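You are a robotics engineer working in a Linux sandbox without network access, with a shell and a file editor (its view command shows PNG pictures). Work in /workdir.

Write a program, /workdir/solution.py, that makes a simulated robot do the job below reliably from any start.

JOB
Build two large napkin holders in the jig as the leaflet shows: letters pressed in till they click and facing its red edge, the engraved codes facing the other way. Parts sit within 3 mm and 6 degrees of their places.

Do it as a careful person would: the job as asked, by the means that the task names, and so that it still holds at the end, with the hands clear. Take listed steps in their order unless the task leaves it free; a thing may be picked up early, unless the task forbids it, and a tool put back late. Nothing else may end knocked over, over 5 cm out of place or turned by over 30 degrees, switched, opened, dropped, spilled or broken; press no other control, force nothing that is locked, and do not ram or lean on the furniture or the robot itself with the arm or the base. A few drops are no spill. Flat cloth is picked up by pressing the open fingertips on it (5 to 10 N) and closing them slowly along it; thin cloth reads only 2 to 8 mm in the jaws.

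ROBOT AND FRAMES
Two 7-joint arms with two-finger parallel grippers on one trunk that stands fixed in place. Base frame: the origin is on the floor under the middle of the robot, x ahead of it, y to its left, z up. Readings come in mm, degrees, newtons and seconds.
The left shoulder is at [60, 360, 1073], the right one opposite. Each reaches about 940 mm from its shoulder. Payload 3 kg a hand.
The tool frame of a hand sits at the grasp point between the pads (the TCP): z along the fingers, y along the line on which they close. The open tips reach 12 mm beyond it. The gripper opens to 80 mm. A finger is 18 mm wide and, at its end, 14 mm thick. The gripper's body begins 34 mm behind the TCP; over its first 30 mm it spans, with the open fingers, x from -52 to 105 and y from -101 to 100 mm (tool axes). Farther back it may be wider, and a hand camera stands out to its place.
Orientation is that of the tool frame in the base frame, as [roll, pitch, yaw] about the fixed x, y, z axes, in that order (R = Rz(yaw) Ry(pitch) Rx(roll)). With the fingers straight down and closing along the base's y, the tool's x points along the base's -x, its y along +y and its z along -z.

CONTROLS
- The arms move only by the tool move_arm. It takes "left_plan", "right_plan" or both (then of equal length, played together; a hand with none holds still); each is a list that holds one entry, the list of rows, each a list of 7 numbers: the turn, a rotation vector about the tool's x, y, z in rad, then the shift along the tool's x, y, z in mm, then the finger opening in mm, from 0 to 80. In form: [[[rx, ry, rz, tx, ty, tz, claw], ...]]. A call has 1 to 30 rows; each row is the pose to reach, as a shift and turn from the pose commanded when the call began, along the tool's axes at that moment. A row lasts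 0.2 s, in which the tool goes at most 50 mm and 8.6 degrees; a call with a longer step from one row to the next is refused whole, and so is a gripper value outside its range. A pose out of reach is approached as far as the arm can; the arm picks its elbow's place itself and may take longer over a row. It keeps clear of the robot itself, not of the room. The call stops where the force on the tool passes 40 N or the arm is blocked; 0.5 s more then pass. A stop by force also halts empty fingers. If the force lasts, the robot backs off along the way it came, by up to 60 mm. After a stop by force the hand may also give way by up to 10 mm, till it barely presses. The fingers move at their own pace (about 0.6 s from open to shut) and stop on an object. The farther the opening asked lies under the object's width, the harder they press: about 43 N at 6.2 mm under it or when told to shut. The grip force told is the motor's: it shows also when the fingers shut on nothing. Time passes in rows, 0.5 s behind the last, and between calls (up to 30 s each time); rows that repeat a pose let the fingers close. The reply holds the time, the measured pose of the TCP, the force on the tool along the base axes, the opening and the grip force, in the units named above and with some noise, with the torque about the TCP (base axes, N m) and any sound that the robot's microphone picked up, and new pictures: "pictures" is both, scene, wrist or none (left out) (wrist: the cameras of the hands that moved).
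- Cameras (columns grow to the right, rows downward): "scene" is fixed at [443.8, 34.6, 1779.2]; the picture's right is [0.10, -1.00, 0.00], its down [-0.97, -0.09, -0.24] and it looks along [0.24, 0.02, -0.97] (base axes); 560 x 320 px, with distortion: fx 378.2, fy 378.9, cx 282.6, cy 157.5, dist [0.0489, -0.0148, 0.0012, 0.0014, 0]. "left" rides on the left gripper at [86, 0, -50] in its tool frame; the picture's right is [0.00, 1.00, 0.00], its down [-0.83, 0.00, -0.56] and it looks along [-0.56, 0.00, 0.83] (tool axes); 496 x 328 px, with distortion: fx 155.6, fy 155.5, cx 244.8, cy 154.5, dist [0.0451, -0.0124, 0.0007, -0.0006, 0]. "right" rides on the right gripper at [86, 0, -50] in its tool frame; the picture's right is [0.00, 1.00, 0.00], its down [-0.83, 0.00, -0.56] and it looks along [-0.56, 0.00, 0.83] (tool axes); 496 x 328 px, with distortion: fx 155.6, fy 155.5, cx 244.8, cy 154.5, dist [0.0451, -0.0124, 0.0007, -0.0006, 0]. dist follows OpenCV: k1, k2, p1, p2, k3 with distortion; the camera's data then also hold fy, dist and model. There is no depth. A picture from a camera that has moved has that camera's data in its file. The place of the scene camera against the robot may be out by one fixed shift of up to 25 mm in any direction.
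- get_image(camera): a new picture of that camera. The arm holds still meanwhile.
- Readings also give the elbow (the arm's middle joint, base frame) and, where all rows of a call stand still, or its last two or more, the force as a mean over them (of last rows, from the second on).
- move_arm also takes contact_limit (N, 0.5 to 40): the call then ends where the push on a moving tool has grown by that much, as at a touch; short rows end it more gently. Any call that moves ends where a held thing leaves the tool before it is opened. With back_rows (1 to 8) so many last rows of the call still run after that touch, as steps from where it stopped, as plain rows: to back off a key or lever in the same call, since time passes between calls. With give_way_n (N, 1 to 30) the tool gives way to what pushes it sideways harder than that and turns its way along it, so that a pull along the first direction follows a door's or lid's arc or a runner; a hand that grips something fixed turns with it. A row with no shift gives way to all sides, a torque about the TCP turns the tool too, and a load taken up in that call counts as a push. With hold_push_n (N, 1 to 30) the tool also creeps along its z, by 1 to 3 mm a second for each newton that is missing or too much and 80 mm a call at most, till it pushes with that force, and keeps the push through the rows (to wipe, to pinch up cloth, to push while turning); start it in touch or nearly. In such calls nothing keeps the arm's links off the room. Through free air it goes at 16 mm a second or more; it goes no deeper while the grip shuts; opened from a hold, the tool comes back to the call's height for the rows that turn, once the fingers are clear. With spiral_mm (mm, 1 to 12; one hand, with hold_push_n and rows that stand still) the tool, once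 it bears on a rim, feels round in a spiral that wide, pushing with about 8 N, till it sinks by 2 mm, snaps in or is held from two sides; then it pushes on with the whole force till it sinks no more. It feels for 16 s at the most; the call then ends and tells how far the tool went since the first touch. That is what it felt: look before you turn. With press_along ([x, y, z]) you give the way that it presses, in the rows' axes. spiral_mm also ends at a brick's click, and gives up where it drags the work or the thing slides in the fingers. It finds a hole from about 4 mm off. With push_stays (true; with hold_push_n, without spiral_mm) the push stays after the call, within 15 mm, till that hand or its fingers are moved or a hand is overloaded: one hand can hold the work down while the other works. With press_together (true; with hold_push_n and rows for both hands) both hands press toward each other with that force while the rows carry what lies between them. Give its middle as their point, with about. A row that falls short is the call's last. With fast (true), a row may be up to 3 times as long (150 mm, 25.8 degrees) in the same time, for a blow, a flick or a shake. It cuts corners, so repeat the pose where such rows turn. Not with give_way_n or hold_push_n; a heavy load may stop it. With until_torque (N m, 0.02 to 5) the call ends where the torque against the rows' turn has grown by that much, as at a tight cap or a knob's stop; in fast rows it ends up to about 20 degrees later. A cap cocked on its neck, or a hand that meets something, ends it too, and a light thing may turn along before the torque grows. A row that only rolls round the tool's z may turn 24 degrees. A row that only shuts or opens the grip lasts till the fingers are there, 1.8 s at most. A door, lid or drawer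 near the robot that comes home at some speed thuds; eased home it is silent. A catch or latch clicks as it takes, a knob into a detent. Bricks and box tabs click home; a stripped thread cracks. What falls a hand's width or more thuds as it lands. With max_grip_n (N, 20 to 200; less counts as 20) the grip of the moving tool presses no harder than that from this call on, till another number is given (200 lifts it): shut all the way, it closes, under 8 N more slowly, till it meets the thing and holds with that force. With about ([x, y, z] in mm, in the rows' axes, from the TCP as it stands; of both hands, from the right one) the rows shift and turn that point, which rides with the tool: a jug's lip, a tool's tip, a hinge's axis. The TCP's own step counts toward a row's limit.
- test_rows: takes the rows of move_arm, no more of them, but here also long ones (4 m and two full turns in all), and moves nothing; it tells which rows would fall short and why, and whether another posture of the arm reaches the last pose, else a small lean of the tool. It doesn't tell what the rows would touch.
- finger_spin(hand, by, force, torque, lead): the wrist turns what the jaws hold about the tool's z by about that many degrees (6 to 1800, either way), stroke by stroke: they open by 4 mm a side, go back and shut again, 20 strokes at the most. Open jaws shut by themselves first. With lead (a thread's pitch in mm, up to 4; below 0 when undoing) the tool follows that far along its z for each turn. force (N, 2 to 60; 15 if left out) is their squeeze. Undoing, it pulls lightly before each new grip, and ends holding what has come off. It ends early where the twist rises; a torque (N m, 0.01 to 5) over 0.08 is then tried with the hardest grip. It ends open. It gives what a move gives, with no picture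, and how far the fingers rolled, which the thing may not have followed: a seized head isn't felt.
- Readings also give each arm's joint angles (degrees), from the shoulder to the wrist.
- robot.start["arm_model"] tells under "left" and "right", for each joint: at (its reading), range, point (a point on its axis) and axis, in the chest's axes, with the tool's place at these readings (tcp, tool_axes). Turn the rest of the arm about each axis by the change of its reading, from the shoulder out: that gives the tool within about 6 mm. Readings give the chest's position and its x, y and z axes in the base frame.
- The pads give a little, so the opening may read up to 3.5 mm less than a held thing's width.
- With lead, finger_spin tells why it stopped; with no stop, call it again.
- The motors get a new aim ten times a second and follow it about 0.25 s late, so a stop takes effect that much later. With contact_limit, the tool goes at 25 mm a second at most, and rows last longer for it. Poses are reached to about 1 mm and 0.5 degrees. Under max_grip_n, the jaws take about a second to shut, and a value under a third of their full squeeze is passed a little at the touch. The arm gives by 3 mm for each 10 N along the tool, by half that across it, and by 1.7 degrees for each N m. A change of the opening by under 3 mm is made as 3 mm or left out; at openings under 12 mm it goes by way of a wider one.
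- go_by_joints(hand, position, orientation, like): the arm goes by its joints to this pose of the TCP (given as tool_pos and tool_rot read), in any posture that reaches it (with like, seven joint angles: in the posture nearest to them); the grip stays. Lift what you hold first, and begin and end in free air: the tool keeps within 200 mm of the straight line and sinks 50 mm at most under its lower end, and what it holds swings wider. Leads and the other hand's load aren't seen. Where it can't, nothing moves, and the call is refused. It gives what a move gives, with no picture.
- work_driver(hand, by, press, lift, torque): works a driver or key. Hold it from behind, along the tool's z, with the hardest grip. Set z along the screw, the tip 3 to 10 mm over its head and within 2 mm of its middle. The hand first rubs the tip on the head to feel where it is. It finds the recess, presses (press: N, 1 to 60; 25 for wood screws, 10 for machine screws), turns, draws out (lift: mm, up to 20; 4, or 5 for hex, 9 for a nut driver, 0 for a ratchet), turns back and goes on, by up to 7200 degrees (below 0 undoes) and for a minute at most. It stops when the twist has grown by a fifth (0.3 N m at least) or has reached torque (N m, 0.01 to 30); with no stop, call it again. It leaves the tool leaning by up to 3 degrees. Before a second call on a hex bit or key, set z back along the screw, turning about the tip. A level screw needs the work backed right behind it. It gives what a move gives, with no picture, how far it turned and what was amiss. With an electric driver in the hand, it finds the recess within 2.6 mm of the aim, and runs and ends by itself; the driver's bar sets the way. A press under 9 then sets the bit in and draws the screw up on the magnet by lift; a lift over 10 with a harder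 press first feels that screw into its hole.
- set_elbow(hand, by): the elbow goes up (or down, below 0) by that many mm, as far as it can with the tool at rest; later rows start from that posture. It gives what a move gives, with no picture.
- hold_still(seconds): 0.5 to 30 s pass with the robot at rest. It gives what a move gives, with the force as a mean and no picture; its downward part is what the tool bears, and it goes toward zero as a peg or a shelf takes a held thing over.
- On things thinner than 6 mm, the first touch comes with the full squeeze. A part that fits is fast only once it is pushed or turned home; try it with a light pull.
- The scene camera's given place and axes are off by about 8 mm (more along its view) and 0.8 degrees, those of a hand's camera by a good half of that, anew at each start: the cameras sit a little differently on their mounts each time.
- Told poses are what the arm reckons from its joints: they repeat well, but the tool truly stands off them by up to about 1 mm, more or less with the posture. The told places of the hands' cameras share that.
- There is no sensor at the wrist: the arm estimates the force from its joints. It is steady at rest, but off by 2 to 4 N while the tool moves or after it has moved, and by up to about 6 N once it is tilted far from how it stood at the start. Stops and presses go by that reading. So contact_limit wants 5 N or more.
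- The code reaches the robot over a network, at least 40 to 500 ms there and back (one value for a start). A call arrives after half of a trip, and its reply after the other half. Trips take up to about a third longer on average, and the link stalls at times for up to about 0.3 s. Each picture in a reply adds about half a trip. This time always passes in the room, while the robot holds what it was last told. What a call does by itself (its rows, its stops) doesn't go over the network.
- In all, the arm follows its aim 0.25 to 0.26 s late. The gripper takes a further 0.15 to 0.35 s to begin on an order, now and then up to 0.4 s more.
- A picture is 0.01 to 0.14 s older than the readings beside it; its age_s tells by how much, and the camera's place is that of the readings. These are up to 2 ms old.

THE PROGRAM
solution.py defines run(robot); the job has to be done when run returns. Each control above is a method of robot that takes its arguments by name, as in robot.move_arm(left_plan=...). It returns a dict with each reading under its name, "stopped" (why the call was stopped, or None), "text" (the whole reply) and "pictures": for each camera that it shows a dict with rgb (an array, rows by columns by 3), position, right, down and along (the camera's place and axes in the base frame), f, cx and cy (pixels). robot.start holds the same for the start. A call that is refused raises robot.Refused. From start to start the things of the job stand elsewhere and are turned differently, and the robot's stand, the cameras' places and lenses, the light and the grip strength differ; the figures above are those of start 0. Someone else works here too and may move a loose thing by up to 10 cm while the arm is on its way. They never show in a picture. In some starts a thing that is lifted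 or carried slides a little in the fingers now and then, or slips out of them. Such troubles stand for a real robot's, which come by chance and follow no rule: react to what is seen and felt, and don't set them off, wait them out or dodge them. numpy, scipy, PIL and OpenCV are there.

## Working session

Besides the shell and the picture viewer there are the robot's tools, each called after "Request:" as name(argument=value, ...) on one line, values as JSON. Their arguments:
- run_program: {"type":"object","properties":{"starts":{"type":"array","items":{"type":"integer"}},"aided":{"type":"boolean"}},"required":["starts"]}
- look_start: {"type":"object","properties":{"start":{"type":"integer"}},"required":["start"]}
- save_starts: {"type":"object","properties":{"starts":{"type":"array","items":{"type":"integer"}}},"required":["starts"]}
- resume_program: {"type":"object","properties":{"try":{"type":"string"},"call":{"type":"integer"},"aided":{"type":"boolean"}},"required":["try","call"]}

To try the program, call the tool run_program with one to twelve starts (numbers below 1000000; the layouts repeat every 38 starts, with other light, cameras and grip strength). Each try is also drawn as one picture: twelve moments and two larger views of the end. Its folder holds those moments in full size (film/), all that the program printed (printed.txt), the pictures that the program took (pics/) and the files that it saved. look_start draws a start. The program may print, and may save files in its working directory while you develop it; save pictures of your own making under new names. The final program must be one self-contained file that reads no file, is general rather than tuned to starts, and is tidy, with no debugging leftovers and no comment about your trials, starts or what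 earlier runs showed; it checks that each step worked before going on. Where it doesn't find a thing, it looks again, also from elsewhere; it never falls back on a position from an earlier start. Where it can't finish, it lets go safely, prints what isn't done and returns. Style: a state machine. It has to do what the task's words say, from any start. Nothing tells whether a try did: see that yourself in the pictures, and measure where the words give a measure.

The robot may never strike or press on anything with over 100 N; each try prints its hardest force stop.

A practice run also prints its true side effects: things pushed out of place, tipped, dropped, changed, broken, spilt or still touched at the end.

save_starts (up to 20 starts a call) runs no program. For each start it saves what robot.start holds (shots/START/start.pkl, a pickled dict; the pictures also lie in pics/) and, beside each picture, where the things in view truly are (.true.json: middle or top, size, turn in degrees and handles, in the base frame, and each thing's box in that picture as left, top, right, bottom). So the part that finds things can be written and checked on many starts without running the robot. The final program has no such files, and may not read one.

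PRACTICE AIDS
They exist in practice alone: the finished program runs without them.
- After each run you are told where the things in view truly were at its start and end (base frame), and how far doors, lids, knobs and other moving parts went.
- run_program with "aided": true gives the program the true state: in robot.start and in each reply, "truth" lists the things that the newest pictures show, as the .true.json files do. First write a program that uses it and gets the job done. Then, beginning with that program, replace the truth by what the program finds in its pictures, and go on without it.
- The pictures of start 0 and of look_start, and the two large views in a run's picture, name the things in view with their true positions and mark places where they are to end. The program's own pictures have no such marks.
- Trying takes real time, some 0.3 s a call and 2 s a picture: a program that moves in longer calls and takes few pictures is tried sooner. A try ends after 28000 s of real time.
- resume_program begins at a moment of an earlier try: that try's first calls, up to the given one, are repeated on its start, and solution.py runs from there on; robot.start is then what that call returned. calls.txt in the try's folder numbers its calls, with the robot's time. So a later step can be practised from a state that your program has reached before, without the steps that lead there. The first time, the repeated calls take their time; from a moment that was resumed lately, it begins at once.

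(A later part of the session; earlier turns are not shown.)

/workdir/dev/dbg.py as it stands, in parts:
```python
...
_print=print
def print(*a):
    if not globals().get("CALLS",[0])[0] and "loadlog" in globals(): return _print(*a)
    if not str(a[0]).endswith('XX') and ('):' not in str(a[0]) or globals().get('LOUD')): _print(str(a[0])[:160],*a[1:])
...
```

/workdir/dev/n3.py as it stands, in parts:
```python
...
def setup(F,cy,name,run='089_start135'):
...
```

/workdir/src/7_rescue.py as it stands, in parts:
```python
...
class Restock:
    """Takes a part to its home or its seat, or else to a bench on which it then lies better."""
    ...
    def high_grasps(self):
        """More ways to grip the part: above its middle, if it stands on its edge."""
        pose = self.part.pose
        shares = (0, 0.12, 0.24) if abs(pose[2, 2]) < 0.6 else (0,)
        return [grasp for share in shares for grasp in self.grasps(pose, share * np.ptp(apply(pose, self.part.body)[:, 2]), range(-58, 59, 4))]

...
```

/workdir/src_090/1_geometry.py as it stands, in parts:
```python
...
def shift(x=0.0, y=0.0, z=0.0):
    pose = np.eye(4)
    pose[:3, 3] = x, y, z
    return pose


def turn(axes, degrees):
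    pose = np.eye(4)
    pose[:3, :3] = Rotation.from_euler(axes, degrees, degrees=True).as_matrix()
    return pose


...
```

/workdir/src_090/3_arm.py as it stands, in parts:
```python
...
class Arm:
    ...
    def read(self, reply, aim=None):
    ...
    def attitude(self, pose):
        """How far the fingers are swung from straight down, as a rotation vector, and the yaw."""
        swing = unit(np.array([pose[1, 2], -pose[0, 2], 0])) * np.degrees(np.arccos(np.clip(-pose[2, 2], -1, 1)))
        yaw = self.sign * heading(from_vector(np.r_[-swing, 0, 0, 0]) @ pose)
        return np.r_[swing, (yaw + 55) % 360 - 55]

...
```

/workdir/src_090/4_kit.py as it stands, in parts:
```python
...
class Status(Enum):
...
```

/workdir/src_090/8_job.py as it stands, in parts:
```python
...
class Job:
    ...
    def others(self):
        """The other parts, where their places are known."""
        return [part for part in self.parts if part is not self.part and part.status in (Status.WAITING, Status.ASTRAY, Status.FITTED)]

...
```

Request:
run_program(starts=[38,39,40,42,43,44,47,48,49,50], aided=true)

```text
start 38: the program ran to its end; ended at 3402 s after 1919 calls; force stops 0; side effects: none; picture: runs/093_start38/film.png
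truly, at the start (base frame, mm): large slotted foot middle [605.0, 370.0, 758.0], turned -90.0 degrees; large engraved plate middle [695.0, 370.0, 804.0], turned -90.0 degrees; large drilled plate middle [828.0, 370.0, 797.0], turned -90.0 degrees; large slotted foot middle [605.0, -260.0, 758.0], turned -90.0 degrees; large engraved plate middle [695.0, -260.0, 804.0], turned -90.0 degrees; large drilled plate middle [827.0, -260.0, 797.0], turned -90.0 degrees; large letter k middle [676.0, 196.0, 755.0], turned -90.0 degrees; large letter n middle [676.0, 124.0, 755.0], turned -90.0 degrees; large digit eight middle [608.0, 160.0, 755.0], turned -90.0 degrees; large digit five middle [608.0, 212.0, 755.0], turned -90.0 degrees; large digit eight middle [608.0, 108.0, 755.0], turned -90.0 degrees; large letter k middle [676.0, -86.0, 755.0], turned -90.0 degrees; large letter n middle [676.0, -14.0, 755.0], turned -90.0 degrees; large digit eight middle [608.0, 2.0, 755.0], turned -90.0 degrees; large digit five middle [608.0, -102.0, 755.0], turned -90.0 degrees; large digit eight middle [608.0, -50.0, 755.0], turned -90.0 degrees
truly, at the end (base frame, mm): large slotted foot middle [806.0, 150.0, 753.0], turned -90.0 degrees; large engraved plate middle [695.0, 370.0, 804.0], turned -90.0 degrees; large drilled plate middle [828.0, 370.0, 797.0], turned -90.0 degrees; large slotted foot middle [605.0, -260.0, 758.0], turned -90.0 degrees; large engraved plate middle [695.0, -260.0, 804.0], turned -90.0 degrees; large drilled plate middle [783.0, 150.0, 805.0], turned -90.0 degrees; large letter k middle [676.0, 196.0, 755.0], turned -90.0 degrees; large letter n middle [665.0, 116.0, 755.0], turned -90.0 degrees; large digit eight middle [780.0, 173.0,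 785.0], turned -90.0 degrees; large digit five middle [780.0, 151.0, 785.0], turned -90.0 degrees; large digit eight middle [767.0, 159.0, 759.0], turned 92.0 degrees; large letter k middle [676.0, -86.0, 755.0], turned -90.0 degrees; large letter n middle [676.0, -14.0, 755.0], turned -90.0 degrees; large digit eight middle [608.0, 2.0, 755.0], turned -90.0 degrees; large digit five middle [608.0, -102.0, 755.0], turned -90.0 degrees; large digit eight middle [608.0, -50.0, 755.0], turned -90.0 degrees
stopped

start 39: the program ran to its end; ended at 2270 s after 1267 calls; force stops 0; side effects: none; picture: runs/093_start39/film.png
truly, at the start (base frame, mm): large slotted foot middle [555.0, 320.0, 758.0], turned -90.0 degrees; large engraved plate middle [645.0, 320.0, 804.0], turned -90.0 degrees; large drilled plate middle [778.0, 320.0, 797.0], turned -90.0 degrees; large slotted foot middle [555.0, -310.0, 758.0], turned -90.0 degrees; large engraved plate middle [645.0, -310.0, 804.0], turned -90.0 degrees; large drilled plate middle [777.0, -310.0, 797.0], turned -90.0 degrees; large letter k middle [626.0, 146.0, 755.0], turned -90.0 degrees; large letter n middle [626.0, 74.0, 755.0], turned -90.0 degrees; large digit eight middle [558.0, 110.0, 755.0], turned -90.0 degrees; large digit five middle [558.0, 162.0, 755.0], turned -90.0 degrees; large digit eight middle [558.0, 58.0, 755.0], turned -90.0 degrees; large letter k middle [626.0, -136.0, 755.0], turned -90.0 degrees; large letter n middle [626.0, -64.0, 755.0], turned -90.0 degrees; large digit eight middle [558.0, -48.0, 755.0], turned -90.0 degrees; large digit five middle [558.0, -152.0, 755.0], turned -90.0 degrees; large digit eight middle [558.0, -100.0, 755.0], turned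 -90.0 degrees
truly, at the end (base frame, mm): large slotted foot middle [756.0, 100.0, 753.0], turned -90.0 degrees; large engraved plate middle [645.0, 320.0, 804.0], turned -90.0 degrees; large drilled plate middle [778.0, 320.0, 797.0], turned -90.0 degrees; large slotted foot middle [555.0, -310.0, 758.0], turned -90.0 degrees; large engraved plate middle [645.0, -310.0, 804.0], turned -90.0 degrees; large drilled plate middle [733.0, 101.0, 805.0], turned -90.0 degrees; large letter k middle [626.0, 146.0, 755.0], turned -90.0 degrees; large letter n middle [614.0, 66.0, 755.0], turned -90.0 degrees; large digit eight middle [730.0, 124.0, 785.0], turned -90.0 degrees; large digit five middle [730.0, 102.0, 785.0], turned -90.0 degrees; large digit eight middle [730.0, 79.0, 785.0], turned -90.0 degrees; large letter k middle [626.0, -136.0, 755.0], turned -90.0 degrees; large letter n middle [626.0, -64.0, 755.0], turned -90.0 degrees; large digit eight middle [558.0, -48.0, 755.0], turned -90.0 degrees; large digit five middle [558.0, -152.0, 755.0], turned -90.0 degrees; large digit eight middle [558.0, -100.0, 755.0], turned -90.0 degrees
left: left N

start 40: the program ran to its end; ended at 2445 s after 1139 calls; force stops 0; side effects: none; picture: runs/093_start40/film.png
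truly, at the start (base frame, mm): large slotted foot middle [555.0, 270.0, 758.0], turned -90.0 degrees; large engraved plate middle [645.0, 270.0, 804.0], turned -90.0 degrees; large drilled plate middle [778.0, 270.0, 797.0], turned -90.0 degrees; large slotted foot middle [555.0, -360.0, 758.0], turned -90.0 degrees; large engraved plate middle [645.0, -360.0, 804.0], turned -90.0 degrees; large drilled plate middle [778.0, -360.0, 797.0], turned -90.0 degrees; large letter k middle [626.0, 96.0, 755.0], turned -90.0 degrees; large letter n middle [626.0, 24.0, 755.0], turned -90.0 degrees; large digit eight middle [558.0, 60.0, 755.0], turned -90.0 degrees; large digit five middle [558.0, 112.0, 755.0], turned -90.0 degrees; large digit eight middle [558.0, 8.0, 755.0], turned -90.0 degrees; large letter k middle [626.0, -186.0, 755.0], turned -90.0 degrees; large letter n middle [626.0, -114.0, 755.0], turned -90.0 degrees; large digit eight middle [558.0, -98.0, 755.0], turned -90.0 degrees; large digit five middle [558.0, -202.0, 755.0], turned -90.0 degrees; large digit eight middle [558.0, -150.0, 755.0], turned -90.0 degrees
truly, at the end (base frame, mm): large slotted foot middle [756.0, 51.0, 753.0], turned -90.0 degrees; large engraved plate middle [645.0, 270.0, 804.0], turned -90.0 degrees; large drilled plate middle [778.0, 270.0, 797.0], turned -90.0 degrees; large slotted foot middle [555.0, -360.0, 758.0], turned -90.0 degrees; large engraved plate middle [645.0, -360.0, 804.0], turned -90.0 degrees; large drilled plate middle [733.0, 51.0, 805.0], turned -90.0 degrees; large letter k middle [626.0, 96.0, 755.0], turned -90.0 degrees; large letter n middle [614.0, 16.0, 755.0], turned -90.0 degrees; large digit eight middle [730.0, 74.0, 785.0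], turned -90.0 degrees; large digit five middle [730.0, 52.0, 785.0], turned -90.0 degrees; large digit eight middle [730.0, 29.0, 785.0], turned -90.0 degrees; large letter k middle [626.0, -186.0, 755.0], turned -90.0 degrees; large letter n middle [626.0, -114.0, 755.0], turned -90.0 degrees; large digit eight middle [558.0, -98.0, 755.0], turned -90.0 degrees; large digit five middle [558.0, -202.0, 755.0], turned -90.0 degrees; large digit eight middle [558.0, -150.0, 755.0], turned -90.0 degrees
left: left N

start 42: the program ran to its end; ended at 3568 s after 2342 calls; force stops 0; side effects: nh sign04 on the floor; picture: runs/093_start42/film.png
truly, at the start (base frame, mm): large slotted foot middle [655.0, 320.0, 758.0], turned -90.0 degrees; large engraved plate middle [745.0, 320.0, 804.0], turned -90.0 degrees; large drilled plate middle [878.0, 320.0, 797.0], turned -90.0 degrees; large slotted foot middle [655.0, -310.0, 758.0], turned -90.0 degrees; large engraved plate middle [745.0, -310.0, 804.0], turned -90.0 degrees; large drilled plate middle [878.0, -310.0, 797.0], turned -90.0 degrees; large letter k middle [726.0, 146.0, 755.0], turned -90.0 degrees; large letter n middle [726.0, 74.0, 755.0], turned -90.0 degrees; large digit eight middle [658.0, 110.0, 755.0], turned -90.0 degrees; large digit five middle [658.0, 162.0, 755.0], turned -90.0 degrees; large digit eight middle [658.0, 58.0, 755.0], turned -90.0 degrees; large letter k middle [726.0, -136.0, 755.0], turned -90.0 degrees; large letter n middle [726.0, -64.0, 755.0], turned -90.0 degrees; large digit eight middle [658.0, -48.0, 755.0], turned -90.0 degrees; large digit five middle [658.0, -152.0, 755.0], turned -90.0 degrees; large digit eight middle [658.0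, -100.0, 755.0], turned -90.0 degrees
truly, at the end (base frame, mm): large slotted foot middle [856.0, 100.0, 753.0], turned -90.0 degrees; large engraved plate middle [745.0, 320.0, 804.0], turned -90.0 degrees; large drilled plate middle [878.0, 320.0, 797.0], turned -90.0 degrees; large slotted foot middle [655.0, -310.0, 758.0], turned -90.0 degrees; large engraved plate middle [745.0, -310.0, 804.0], turned -90.0 degrees; large drilled plate middle [833.0, 100.0, 805.0], turned -90.0 degrees; large letter k middle [726.0, 146.0, 755.0], turned -90.0 degrees; large letter n middle [714.0, 66.0, 755.0], turned -91.0 degrees; large digit eight middle [830.0, 123.0, 785.0], turned -90.0 degrees; large digit five middle [830.0, 101.0, 785.0], turned -90.0 degrees; large letter k middle [726.0, -136.0, 755.0], turned -90.0 degrees; large letter n middle [726.0, -64.0, 755.0], turned -90.0 degrees; large digit eight middle [658.0, -48.0, 755.0], turned -90.0 degrees; large digit five middle [658.0, -152.0, 755.0], turned -90.0 degrees; large digit eight middle [658.0, -100.0, 755.0], turned -90.0 degrees; frosted tube middle [930.0, 665.0, 795.0], turned -90.0 degrees
stopped

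start 43: the program ran to its end; ended at 2844 s after 1634 calls; force stops 0; side effects: none; picture: runs/093_start43/film.png
truly, at the start (base frame, mm): large slotted foot middle [505.0, 420.0, 758.0], turned -90.0 degrees; large engraved plate middle [595.0, 420.0, 804.0], turned -90.0 degrees; large drilled plate middle [728.0, 420.0, 797.0], turned -90.0 degrees; large slotted foot middle [505.0, -210.0, 758.0], turned -90.0 degrees; large engraved plate middle [595.0, -210.0, 804.0], turned -90.0 degrees; large drilled plate middle [728.0, -210.0, 797.0], turned -90.0 degrees; large letter k middle [576.0, 246.0, 755.0], turned -90.0 degrees; large letter n middle [576.0, 174.0, 755.0], turned -90.0 degrees; large digit eight middle [508.0, 210.0, 755.0], turned -90.0 degrees; large digit five middle [508.0, 262.0, 755.0], turned -90.0 degrees; large digit eight middle [508.0, 158.0, 755.0], turned -90.0 degrees; large letter k middle [576.0, -36.0, 755.0], turned -90.0 degrees; large letter n middle [576.0, 36.0, 755.0], turned -90.0 degrees; large digit eight middle [508.0, 52.0, 755.0], turned -90.0 degrees; large digit five middle [508.0, -52.0, 755.0], turned -90.0 degrees; large digit eight middle [508.0, 0.0, 755.0], turned -90.0 degrees
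truly, at the end (base frame, mm): large slotted foot middle [505.0, 420.0, 758.0], turned -90.0 degrees; large engraved plate middle [595.0, 420.0, 804.0], turned -90.0 degrees; large drilled plate middle [683.0, 9.0, 805.0], turned -90.0 degrees; large slotted foot middle [705.0, 10.0, 753.0], turned -90.0 degrees; large engraved plate middle [595.0, -210.0, 804.0], turned -90.0 degrees; large drilled plate middle [728.0, -210.0, 797.0], turned -90.0 degrees; large letter k middle [576.0, 246.0, 755.0], turned -90.0 degrees; large letter n middle [576.0, 174.0, 755.0], turned -90.0 degrees; large digit eight middle [508.0, 210.0, 755.0], turned -90.0 degrees; large digit five middle [508.0, 262.0, 755.0], turned -90.0 degrees; large digit eight middle [508.0, 158.0, 755.0], turned -90.0 degrees; large letter k middle [576.0, -36.0, 755.0], turned -90.0 degrees; large letter n middle [564.0, 27.0, 755.0], turned -90.0 degrees; large digit eight middle [680.0, -13.0, 785.0], turned -90.0 degrees; napkin holder leaflet middle [928.0, 118.0, 873.0], turned -91.0 degrees
left: right N

start 44: the program ran to its end; ended at 3547 s after 1858 calls; force stops 0; side effects: none; picture: runs/093_start44/film.png
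truly, at the start (base frame, mm): large slotted foot middle [655.0, 270.0, 758.0], turned -90.0 degrees; large engraved plate middle [745.0, 270.0, 804.0], turned -90.0 degrees; large drilled plate middle [878.0, 270.0, 797.0], turned -90.0 degrees; large slotted foot middle [655.0, -360.0, 758.0], turned -90.0 degrees; large engraved plate middle [745.0, -360.0, 804.0], turned -90.0 degrees; large drilled plate middle [877.0, -360.0, 797.0], turned -90.0 degrees; large letter k middle [726.0, 96.0, 755.0], turned -90.0 degrees; large letter n middle [726.0, 24.0, 755.0], turned -90.0 degrees; large digit eight middle [658.0, 60.0, 755.0], turned -90.0 degrees; large digit five middle [658.0, 112.0, 755.0], turned -90.0 degrees; large digit eight middle [658.0, 8.0, 755.0], turned -90.0 degrees; large letter k middle [726.0, -186.0, 755.0], turned -90.0 degrees; large letter n middle [726.0, -114.0, 755.0], turned -90.0 degrees; large digit eight middle [658.0, -98.0, 755.0], turned -90.0 degrees; large digit five middle [658.0, -202.0, 755.0], turned -90.0 degrees; large digit eight middle [658.0, -150.0, 755.0], turned -90.0 degrees
truly, at the end (base frame, mm): large slotted foot middle [655.0, 270.0, 758.0], turned -90.0 degrees; large engraved plate middle [745.0, 270.0, 804.0], turned -90.0 degrees; large drilled plate middle [833.0, -141.0, 805.0], turned -90.0 degrees; large slotted foot middle [855.0, -140.0, 753.0], turned -90.0 degrees; large engraved plate middle [745.0, -360.0, 804.0], turned -90.0 degrees; large drilled plate middle [877.0, -360.0, 797.0], turned -90.0 degrees; large letter k middle [726.0, 96.0, 755.0], turned -90.0 degrees; large letter n middle [726.0, 24.0, 755.0], turned -90.0 degrees; large digit eight middle [658.0, 60.0, 755.0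], turned -90.0 degrees; large digit five middle [658.0, 112.0, 755.0], turned -90.0 degrees; large digit eight middle [658.0, 8.0, 755.0], turned -90.0 degrees; large letter k middle [726.0, -186.0, 755.0], turned -90.0 degrees; large letter n middle [715.0, -122.0, 755.0], turned -90.0 degrees; large digit five middle [830.0, -140.0, 785.0], turned -90.0 degrees
stopped

start 47: the program ran to its end; ended at 3453 s after 1800 calls; force stops 0; side effects: none; picture: runs/093_start47/film.png
truly, at the start (base frame, mm): large slotted foot middle [505.0, 220.0, 758.0], turned -90.0 degrees; large engraved plate middle [595.0, 220.0, 804.0], turned -90.0 degrees; large drilled plate middle [728.0, 220.0, 797.0], turned -90.0 degrees; large slotted foot middle [505.0, -410.0, 758.0], turned -90.0 degrees; large engraved plate middle [595.0, -410.0, 804.0], turned -90.0 degrees; large drilled plate middle [727.0, -410.0, 797.0], turned -90.0 degrees; large letter k middle [576.0, 46.0, 755.0], turned -90.0 degrees; large letter n middle [576.0, -26.0, 755.0], turned -90.0 degrees; large digit eight middle [508.0, 10.0, 755.0], turned -90.0 degrees; large digit five middle [508.0, 62.0, 755.0], turned -90.0 degrees; large digit eight middle [508.0, -42.0, 755.0], turned -90.0 degrees; large letter k middle [576.0, -236.0, 755.0], turned -90.0 degrees; large letter n middle [576.0, -164.0, 755.0], turned -90.0 degrees; large digit eight middle [508.0, -148.0, 755.0], turned -90.0 degrees; large digit five middle [508.0, -252.0, 755.0], turned -90.0 degrees; large digit eight middle [508.0, -200.0, 755.0], turned -90.0 degrees
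truly, at the end (base frame, mm): large slotted foot middle [706.0, -1.0, 753.0], turned -90.0 degrees; large engraved plate middle [595.0, 220.0, 804.0], turned -90.0 degrees; large drilled plate middle [728.0, 220.0, 797.0], turned -90.0 degrees; large slotted foot middle [505.0, -410.0, 758.0], turned -90.0 degrees; large engraved plate middle [595.0, -410.0, 804.0], turned -90.0 degrees; large drilled plate middle [683.0, 0.0, 805.0], turned -90.0 degrees; large letter k middle [576.0, 46.0, 755.0], turned -90.0 degrees; large letter n middle [564.0, -34.0, 755.0], turned -91.0 degrees; large digit eight middle [680.0, 23.0, 785.0], turned -90.0 degrees; large digit eight middle [672.0, -34.0, 759.0], turned 101.0 degrees; large letter k middle [576.0, -236.0, 755.0], turned -90.0 degrees; large letter n middle [576.0, -164.0, 755.0], turned -90.0 degrees; large digit eight middle [508.0, -148.0, 755.0], turned -90.0 degrees; large digit five middle [508.0, -252.0, 755.0], turned -90.0 degrees; large digit eight middle [508.0, -200.0, 755.0], turned -90.0 degrees; napkin holder leaflet middle [948.0, -73.0, 873.0], turned -95.0 degrees
stopped

start 48: the program ran to its end; ended at 3077 s after 1500 calls; force stops 1, the hardest at 40 N; side effects: none; picture: runs/093_start48/film.png
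truly, at the start (base frame, mm): large slotted foot middle [605.0, 270.0, 758.0], turned -90.0 degrees; large engraved plate middle [695.0, 270.0, 804.0], turned -90.0 degrees; large drilled plate middle [828.0, 270.0, 797.0], turned -90.0 degrees; large slotted foot middle [605.0, -360.0, 758.0], turned -90.0 degrees; large engraved plate middle [695.0, -360.0, 804.0], turned -90.0 degrees; large drilled plate middle [828.0, -360.0, 797.0], turned -90.0 degrees; large letter k middle [676.0, 96.0, 755.0], turned -90.0 degrees; large letter n middle [676.0, 24.0, 755.0], turned -90.0 degrees; large digit eight middle [608.0, 60.0, 755.0], turned -90.0 degrees; large digit five middle [608.0, 112.0, 755.0], turned -90.0 degrees; large digit eight middle [608.0, 8.0, 755.0], turned -90.0 degrees; large letter k middle [676.0, -186.0, 755.0], turned -90.0 degrees; large letter n middle [676.0, -114.0, 755.0], turned -90.0 degrees; large digit eight middle [608.0, -98.0, 755.0], turned -90.0 degrees; large digit five middle [608.0, -202.0, 755.0], turned -90.0 degrees; large digit eight middle [608.0, -150.0, 755.0], turned -90.0 degrees
truly, at the end (base frame, mm): large slotted foot middle [806.0, 51.0, 753.0], turned -90.0 degrees; large engraved plate middle [695.0, 270.0, 804.0], turned -90.0 degrees; large drilled plate middle [828.0, 270.0, 797.0], turned -90.0 degrees; large slotted foot middle [605.0, -360.0, 758.0], turned -90.0 degrees; large engraved plate middle [693.0, -363.0, 804.0], turned -90.0 degrees; large drilled plate middle [783.0, 51.0, 805.0], turned -90.0 degrees; large letter k middle [676.0, 96.0, 755.0], turned -90.0 degrees; large letter n middle [663.0, 16.0, 755.0], turned -90.0 degrees; large digit eight middle [780.0, 74.0, 785.0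], turned -90.0 degrees; large digit five middle [780.0, 52.0, 785.0], turned -90.0 degrees; large digit eight middle [780.0, 29.0, 785.0], turned -90.0 degrees; large letter k middle [676.0, -186.0, 755.0], turned -90.0 degrees; large letter n middle [676.0, -114.0, 755.0], turned -90.0 degrees; large digit eight middle [608.0, -98.0, 755.0], turned -90.0 degrees; large digit five middle [608.0, -202.0, 755.0], turned -90.0 degrees; large digit eight middle [608.0, -150.0, 755.0], turned -90.0 degrees
left: left N

start 49: the program ran to its end; ended at 3559 s after 2271 calls; force stops 0; side effects: none; picture: runs/093_start49/film.png
truly, at the start (base frame, mm): large slotted foot middle [605.0, 220.0, 758.0], turned -90.0 degrees; large engraved plate middle [695.0, 220.0, 804.0], turned -90.0 degrees; large drilled plate middle [828.0, 220.0, 797.0], turned -90.0 degrees; large slotted foot middle [605.0, -410.0, 758.0], turned -90.0 degrees; large engraved plate middle [695.0, -410.0, 804.0], turned -90.0 degrees; large drilled plate middle [828.0, -410.0, 797.0], turned -90.0 degrees; large letter k middle [676.0, 46.0, 755.0], turned -90.0 degrees; large letter n middle [676.0, -26.0, 755.0], turned -90.0 degrees; large digit eight middle [608.0, 10.0, 755.0], turned -90.0 degrees; large digit five middle [608.0, 62.0, 755.0], turned -90.0 degrees; large digit eight middle [608.0, -42.0, 755.0], turned -90.0 degrees; large letter k middle [676.0, -236.0, 755.0], turned -90.0 degrees; large letter n middle [676.0, -164.0, 755.0], turned -90.0 degrees; large digit eight middle [608.0, -148.0, 755.0], turned -90.0 degrees; large digit five middle [608.0, -252.0, 755.0], turned -90.0 degrees; large digit eight middle [608.0, -200.0, 755.0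], turned -90.0 degrees
truly, at the end (base frame, mm): large slotted foot middle [605.0, 220.0, 758.0], turned -90.0 degrees; large engraved plate middle [695.0, 220.0, 804.0], turned -90.0 degrees; large drilled plate middle [783.0, -191.0, 805.0], turned -90.0 degrees; large slotted foot middle [805.0, -191.0, 753.0], turned -90.0 degrees; large engraved plate middle [695.0, -410.0, 804.0], turned -90.0 degrees; large drilled plate middle [828.0, -410.0, 797.0], turned -90.0 degrees; large letter k middle [676.0, 46.0, 755.0], turned -90.0 degrees; large letter n middle [676.0, -26.0, 755.0], turned -90.0 degrees; large digit eight middle [608.0, 10.0, 755.0], turned -90.0 degrees; large digit five middle [608.0, 62.0, 755.0], turned -90.0 degrees; large digit eight middle [608.0, -42.0, 755.0], turned -90.0 degrees; large letter k middle [676.0, -236.0, 755.0], turned -90.0 degrees; large letter n middle [663.0, -172.0, 755.0], turned -90.0 degrees; large digit eight middle [770.0, -182.0, 759.0], turned 91.0 degrees; large digit five middle [780.0, -190.0, 785.0], turned -90.0 degrees; large digit eight middle [780.0, -168.0, 785.0], turned -90.0 degrees
stopped

start 50: the program ran to its end; ended at 2933 s after 1589 calls; force stops 0; side effects: none; picture: runs/093_start50/film.png
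truly, at the start (base frame, mm): large slotted foot middle [605.0, 420.0, 758.0], turned -90.0 degrees; large engraved plate middle [695.0, 420.0, 804.0], turned -90.0 degrees; large drilled plate middle [828.0, 420.0, 797.0], turned -90.0 degrees; large slotted foot middle [605.0, -210.0, 758.0], turned -90.0 degrees; large engraved plate middle [695.0, -210.0, 804.0], turned -90.0 degrees; large drilled plate middle [828.0, -210.0, 797.0], turned -90.0 degrees; large letter k middle [676.0, 246.0, 755.0], turned -90.0 degrees; large letter n middle [676.0, 174.0, 755.0], turned -90.0 degrees; large digit eight middle [608.0, 210.0, 755.0], turned -90.0 degrees; large digit five middle [608.0, 262.0, 755.0], turned -90.0 degrees; large digit eight middle [608.0, 158.0, 755.0], turned -90.0 degrees; large letter k middle [676.0, -36.0, 755.0], turned -90.0 degrees; large letter n middle [676.0, 36.0, 755.0], turned -90.0 degrees; large digit eight middle [608.0, 52.0, 755.0], turned -90.0 degrees; large digit five middle [608.0, -52.0, 755.0], turned -90.0 degrees; large digit eight middle [608.0, 0.0, 755.0], turned -90.0 degrees
truly, at the end (base frame, mm): large slotted foot middle [605.0, 420.0, 758.0], turned -90.0 degrees; large engraved plate middle [695.0, 420.0, 804.0], turned -90.0 degrees; large drilled plate middle [783.0, 9.0, 805.0], turned -89.0 degrees; large slotted foot middle [805.0, 10.0, 753.0], turned -90.0 degrees; large engraved plate middle [695.0, -210.0, 804.0], turned -90.0 degrees; large drilled plate middle [828.0, -210.0, 797.0], turned -90.0 degrees; large letter k middle [676.0, 246.0, 755.0], turned -90.0 degrees; large letter n middle [676.0, 174.0, 755.0], turned -90.0 degrees; large digit eight middle [608.0, 210.0, 755.0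], turned -90.0 degrees; large digit five middle [608.0, 262.0, 755.0], turned -90.0 degrees; large digit eight middle [608.0, 158.0, 755.0], turned -90.0 degrees; large letter k middle [676.0, -36.0, 755.0], turned -90.0 degrees; large letter n middle [665.0, 28.0, 755.0], turned -89.0 degrees; large digit eight middle [780.0, -13.0, 785.0], turned -89.0 degrees; large digit five middle [779.0, 10.0, 785.0], turned -89.0 degrees; large digit eight middle [779.0, 32.0, 785.0], turned -89.0 degrees
left: right N
```

```bash
cd /workdir; cat > dev/sum5.py <<'E'
import sys,re,glob
for d in sorted(glob.glob(f'/workdir/runs/{sys.argv[1]}_*')):
    out=['## '+d[-2:]]; cur=None
    for l in open(d+'/notes.txt'):
        if '] ' not in l: continue
        tag,l=l.strip().split('] ',1); l=re.sub(r' +',' ',l.replace('array(','').replace('. ',' ').replace('[ ','[').replace('.,',',').replace('.]',']'))
        if l.startswith('INJECT'): out.append('\n'+' '.join(l.split()[2:]))
        elif l.startswith('FELL'):
            m=re.findall(r"\('(.....)', (\[[^\]]*\])\), ([-\d.]+), ([-\d.]+)\)",l); out.append(' '.join(f'{p} t{t}' for n,p,y,t in m if float(p.strip('[]').split(',')[2])<30))
        elif l.startswith('FAILED') and 'dropped' not in l: out.append('!'+l.split()[1][:4]+':'+' '.join(l.split()[-3:]))
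        elif l.startswith('nudge'): out.append('N')
        elif l.startswith('move '): out.append('m')
        elif 'passed its limit' in l: out.append('FORCE'+tag)
    print(*out)
E
python3 dev/sum5.py 093
```

```text
## 38 m !TAKE:the left hand m 
first 8 14.67 [-22, -36, 15] t90 m m !INST:find their holes !RECO:the left hand m m 
5 19.65 [ 4, -73, -3] t180 m m m m m m 
last 8 16.51 [ 1, -38, 11] t90 N N !SEAR:was not found
## 39 m 
first 8 22.73 [-42, -43, 11] t90 m m m 
5 20.34 [-22, -43, 11] t90 m m 
last 8 18.18 [22, -39, 15] t90 m m
## 40 m 
first 8 21.28 [-6, -42, 11] t90 m m 
5 15.91 [-27, -37, 11] t90 m m 
last 8 22.58 [ 0, -44, 11] t90 m m
## 42 m !INST:the right hand N m m 
first 8 17.14 [-45, -71, -3] t24 N m 
5 21.29 [ 1, -42, 15] t90 m m 
last 8 22.70 [-40, -46, 11] t90 !SEAR:was not found m !REST:the left hand !SEAR:was not found !SEAR:was not found !SEAR:was not found
## 43 m 
first 8 14.41 [-31, -84, 2] t90 m m 
5 18.38 [16, -68, -3] t23 m m 
last 8 16.29 [-2, -38, 11] t90 N N N N N m m m
## 44 m 
first 8 22.73 [-42, -44, 10] t90 m m m m 
5 16.95 [-2, -39, 14] t90 m m 
last 8 15.29 [19, -37, 14] t90 N !SEAR:was not found !SEAR:was not found
## 47 m 
first 8 18.93 [-26, -39, 14] t90 m m 
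5 14.99 [21, -67, -4] t180 m m m m 
last 8 15.35 [35, -32, 10] t90 N !SEAR:was not found N !SEAR:was not found
## 48 m !INST:the right hand N FORCE[291,50 m m 
first 8 19.27 [-22, -40, 15] t90 m m 
5 19.89 [33, -78, 0] t34 N m m 
last 8 20.58 [ 3, -41, 11] t90 N N m m m
## 49 m 
first 8 13.55 [-29, -90, -1] t22 m 
5 13.53 [-4, -85, -1] t34 m m m 
last 8 15.58 [ 3, -36, 10] t90 !RECO:to its pose !RECO:to its pose N N N !SEAR:was not found !SEAR:was not found !SEAR:was not found
## 50 m 
first 8 13.98 [-21, -35, 15] t90 m m m !INST:the right hand m m m 
5 22.69 [ 8, -75, -3] t180 m m m 
last 8 18.72 [ 3, -41, 11] t90 m m m m
```

```bash
cd /workdir; grep -B9 -A1 "FAILED RESTOCK left last 8" runs/093_start42/notes.txt | grep -vE "joints|above|beside" | cut -c1-200; for s in 38 44 47 49; do echo "## $s"; awk '/INJECT .* last 8/{f=1} f' runs/093_start$s/notes.txt | grep -E "examine|nudge|drag|FAILED" | awk '/drag/{n++; if(n%4!=0) next} {print}' | grep -vE "None| 0\.[01][0-9] [0-9]$" | sed 's/  */ /g' | cut -c1-110 | head -16; done
```

```text
[1566,236] examine left last 8 [ -82.41  146.56   -1.65 -120.86   87.58  152.22] 0.82 3
[1566,236] == RESTOCK:left_last_8 2528
[1571,236] move left 27.70 8.75 43.30 [  2. -30. 183.] [ -0. -16.   0.] [-219. -217.    3.   -0.   45.   90.] False
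[1581,236] seize left last 8 26.40 27.70
[1586,236]   ! move_arm stopped in row 4 (left hand): the held thing left the tool; the commanded pose is now the measured one
[1586,236] MOVE FAILED target [ 636.88  225.56  838.28 -179.97  -16.     -0.28] at [658.2 215.1 838.4 172.8 -16.3  24.1] q [   0.6   28.8   10.4  122.8  -34.8   13.5 -115.1]
[1586,236] FAILED RESTOCK left last 8 it slipped out of the left hand
[1586,236] == RECOVER:left_last_8++ 2590
## 38
[1303,170] FAILED INSTALL left last 8 dropped
[1421,189] examine left last 8 [ -40.58 154.5 -0.99 -154.44 -86.53 -111.42] 0.76 2
[1426,189] nudge right [ -8. -47. 10.] [-20. 36. 0.] 28.48
[1436,189] drag [-0.27 -0.38 -0.35] [ 1.4 -2.5 -2.9]
[1440,189] drag [ 0.16 -0.36 -0.22] [ 0.8 -1.6 -3.2]
[1599,217] examine left last 8 [ -50.89 155.16 -1.28 -106.43 -87.76 -161.34] 0.64 2
[1604,217] nudge left [ 6. -35. 10.] [-20. -36. 0.] 37.85
[1612,217] drag [ 0.41 -0.08 -0.17] [-0.9 1. 0.9]
[1616,217] drag [-0.12 -0.45 -0.17] [-1.1 1.7 2.1]
[1620,217] drag [-0.49 -0.18 0.53] [-0.8 1.1 1.4]
[1919,273] FAILED SEARCH left last 8 it was not found
## 44
[1061,149] FAILED INSTALL right last 8 dropped
[1111,156] examine right last 8 [ -33.78 171.67 -12.49 -77.75 22.96 -107.57] 0.25 2
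[1200,171] examine right last 8 [ 61.39 156.14 1.46 90.69 -4.48 3.14] 0.66 3
[1205,171] nudge right [ 6. -35. -10.] [-20. -36. 0.] 88.21
[1215,171] drag [-0.18 0.61 -0.17] [-0.9 2.7 -0.5]
[1219,171] drag [-0.35 0.08 -0.27] [-3. 3.4 -2. ]
[1314,187] examine right last 8 [282.56 9.68 -12.91 -25.49 -68.31 -62.86] 0.34 1
[1548,230] FAILED SEARCH right last 8 it was not found
[1808,277] examine right last 8 [279.39 6.66 -7.61 0.21 62.4 90.17] 0.22 1
[1858,286] FAILED SEARCH right last 8 it was not found
## 47
[890,115] FAILED INSTALL left last 8 dropped
[945,122] examine left last 8 [ -5.45 160.11 -1.57 -129.3 88.28 152.93] 0.64 2
[950,122] nudge left [ 0. -40. 0.] [-20. 36. 0.] 39.49
[960,122] drag [ 0.46 -0.67 -0.3 ] [-2.3 -0.6 -1. ]
[964,122] drag [ 0.19 -0.34 -0.36] [-1.5 -0.4 -2.8]
[1303,178] FAILED SEARCH left last 8 it was not found
[1446,200] examine left last 8 [ -8.72 160.14 -1.73 -127.33 87.43 153.22] 0.71 2
[1451,200] nudge left [ 7. -39. 10.] [-20. -36. 0.] 40.96
[1462,200] drag [-0.06 -0.3 0.34] [ 0.6 -0.4 -2.5]
[1466,200] drag [ 0.32 -0.07 0.24] [-0.7 2.1 -3.7]
[1470,200] drag [ 0.34 -0.4 0.4 ] [ 0.4 1.2 -3. ]
[1800,256] FAILED SEARCH left last 8 it was not found
## 49
[773,107] FAILED INSTALL right last 8 dropped
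[776,107] MOVE FAILED target [ 724.98 -216.8 791.76 -167.86 -61.14 -7.37] at [ 742.2 -216.2 793.8 -168.4 -61. 
[776,107] FAILED RECOVER right last 8 the right arm did not get to its pose
[782,107] MOVE FAILED target [ 699.96 -216.38 793.52 -168.4 -61. -7.3 ] at [ 708. -215.4 795.6 -168.9 -60.4 -7
[782,107] FAILED RECOVER right last 8 the right arm did not get to its pose
[920,129] examine right last 8 [ 44.81 156.31 -2.05 -129.99 -87.12 -136.75] 0.76 4
[925,129] nudge right [ -8. -43. 10.] [-20. 36. 0.] 35.54
[935,129] drag [ 0.36 -0.35 0.53] [-1.7 -0.2 -2.1]
[939,129] drag [-0.02 0.38 0.4 ] [-0.5 -1.6 -0.3]
[1106,157] examine right last 8 [ 33.68 162.78 -1.8 -74.49 88.21 17.18] 0.80 2
[1111,157] nudge left [ 8. -47. 10.] [-20. -36. 0.] 37.84
[1119,157] drag [-0.04 0.34 0.09] [-0.7 -1.4 -0.9]
[1123,157] drag [-0.07 0.37 -0.03] [ 0.2 -0.3 -1.3]
[1127,157] drag [-2.84 0.34 0.36] [-1.4 0.5 -1. ]
[1302,188] examine right last 8 [ 33.88 157.29 -1.83 -120.43 -86.87 -148.28] 0.71 2
[1307,188] nudge left [ 8. -47. 10.] [-20. -36. 0.] 25.68
```

```bash
cd /workdir; cat > dev/n8.py <<'E'
exec(open('/workdir/dev/n3.py').read().split("if __name__")[0])
P={}
for u,v in ((2,-36),(2,-38),(2,-40),(-12,-38),(35,-32.5),(35,-36)):
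    P[f'side{u},{v}']=shift(u,v,10.2)@turn('x',90)@turn('z',90)@shift(0,0,2.75)
P['stand19,-37']=shift(19,-37,14)@turn('x',90)@shift(0,0,2.75)
for F,cy in eval(sys.argv[1]):
    for fitted in (0,1):
        job=setup(F,cy,'INSTALL:right_last_8'); part=job.part; out=[]
        if fitted:
            for c in part.kit.characters[3:]: c.pose=c.seat; c.status=Status.FITTED
        for k,f in P.items():
            part.pose=job.kits[1].pocket@f; r=Restock(part,job.kits,job.others()); H=r.high_grasps(); g=min(H,key=lambda g:g.cost,default=None)
            out.append(f'{k}: h{len(H)}'+(f'({g.cost:.0f}{g.arm.side[0]} t{g.arm.attitude(g.tool)[1]:.0f})' if g else ''))
        _print(F,cy,fitted,*out,flush=True)
E
export OMP_NUM_THREADS=1; python3 dev/n8.py "[(505,105),(555,-45)]" & python3 dev/n8.py "[(605,-95),(655,55)]"; wait
```

```text
605 -95 0 side2,-36: h0 side2,-38: h0 side2,-40: h0 side-12,-38: h0 side35,-32.5: h0 side35,-36: h0 stand19,-37: h1(25r t-38)
505 105 0 side2,-36: h0 side2,-38: h0 side2,-40: h0 side-12,-38: h0 side35,-32.5: h0 side35,-36: h0 stand19,-37: h2(23l t-38)
605 -95 1 side2,-36: h0 side2,-38: h0 side2,-40: h0 side-12,-38: h0 side35,-32.5: h0 side35,-36: h0 stand19,-37: h1(25r t-38)
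655 55 0 side2,-36: h0 side2,-38: h0 side2,-40: h0 side-12,-38: h0 side35,-32.5: h0 side35,-36: h0 stand19,-37: h2(19l t-38)
505 105 1 side2,-36: h0 side2,-38: h0 side2,-40: h0 side-12,-38: h0 side35,-32.5: h0 side35,-36: h0 stand19,-37: h2(23l t-38)
655 55 1 side2,-36: h0 side2,-38: h0 side2,-40: h8(19l t-50) side-12,-38: h0 side35,-32.5: h0 side35,-36: h0 stand19,-37: h6(19l t-38)
555 -45 0 side2,-36: h0 side2,-38: h0 side2,-40: h0 side-12,-38: h0 side35,-32.5: h0 side35,-36: h0 stand19,-37: h2(19l t-38)
555 -45 1 side2,-36: h0 side2,-38: h0 side2,-40: h4(19l t-50) side-12,-38: h0 side35,-32.5: h0 side35,-36: h0 stand19,-37: h4(19l t-38)
```

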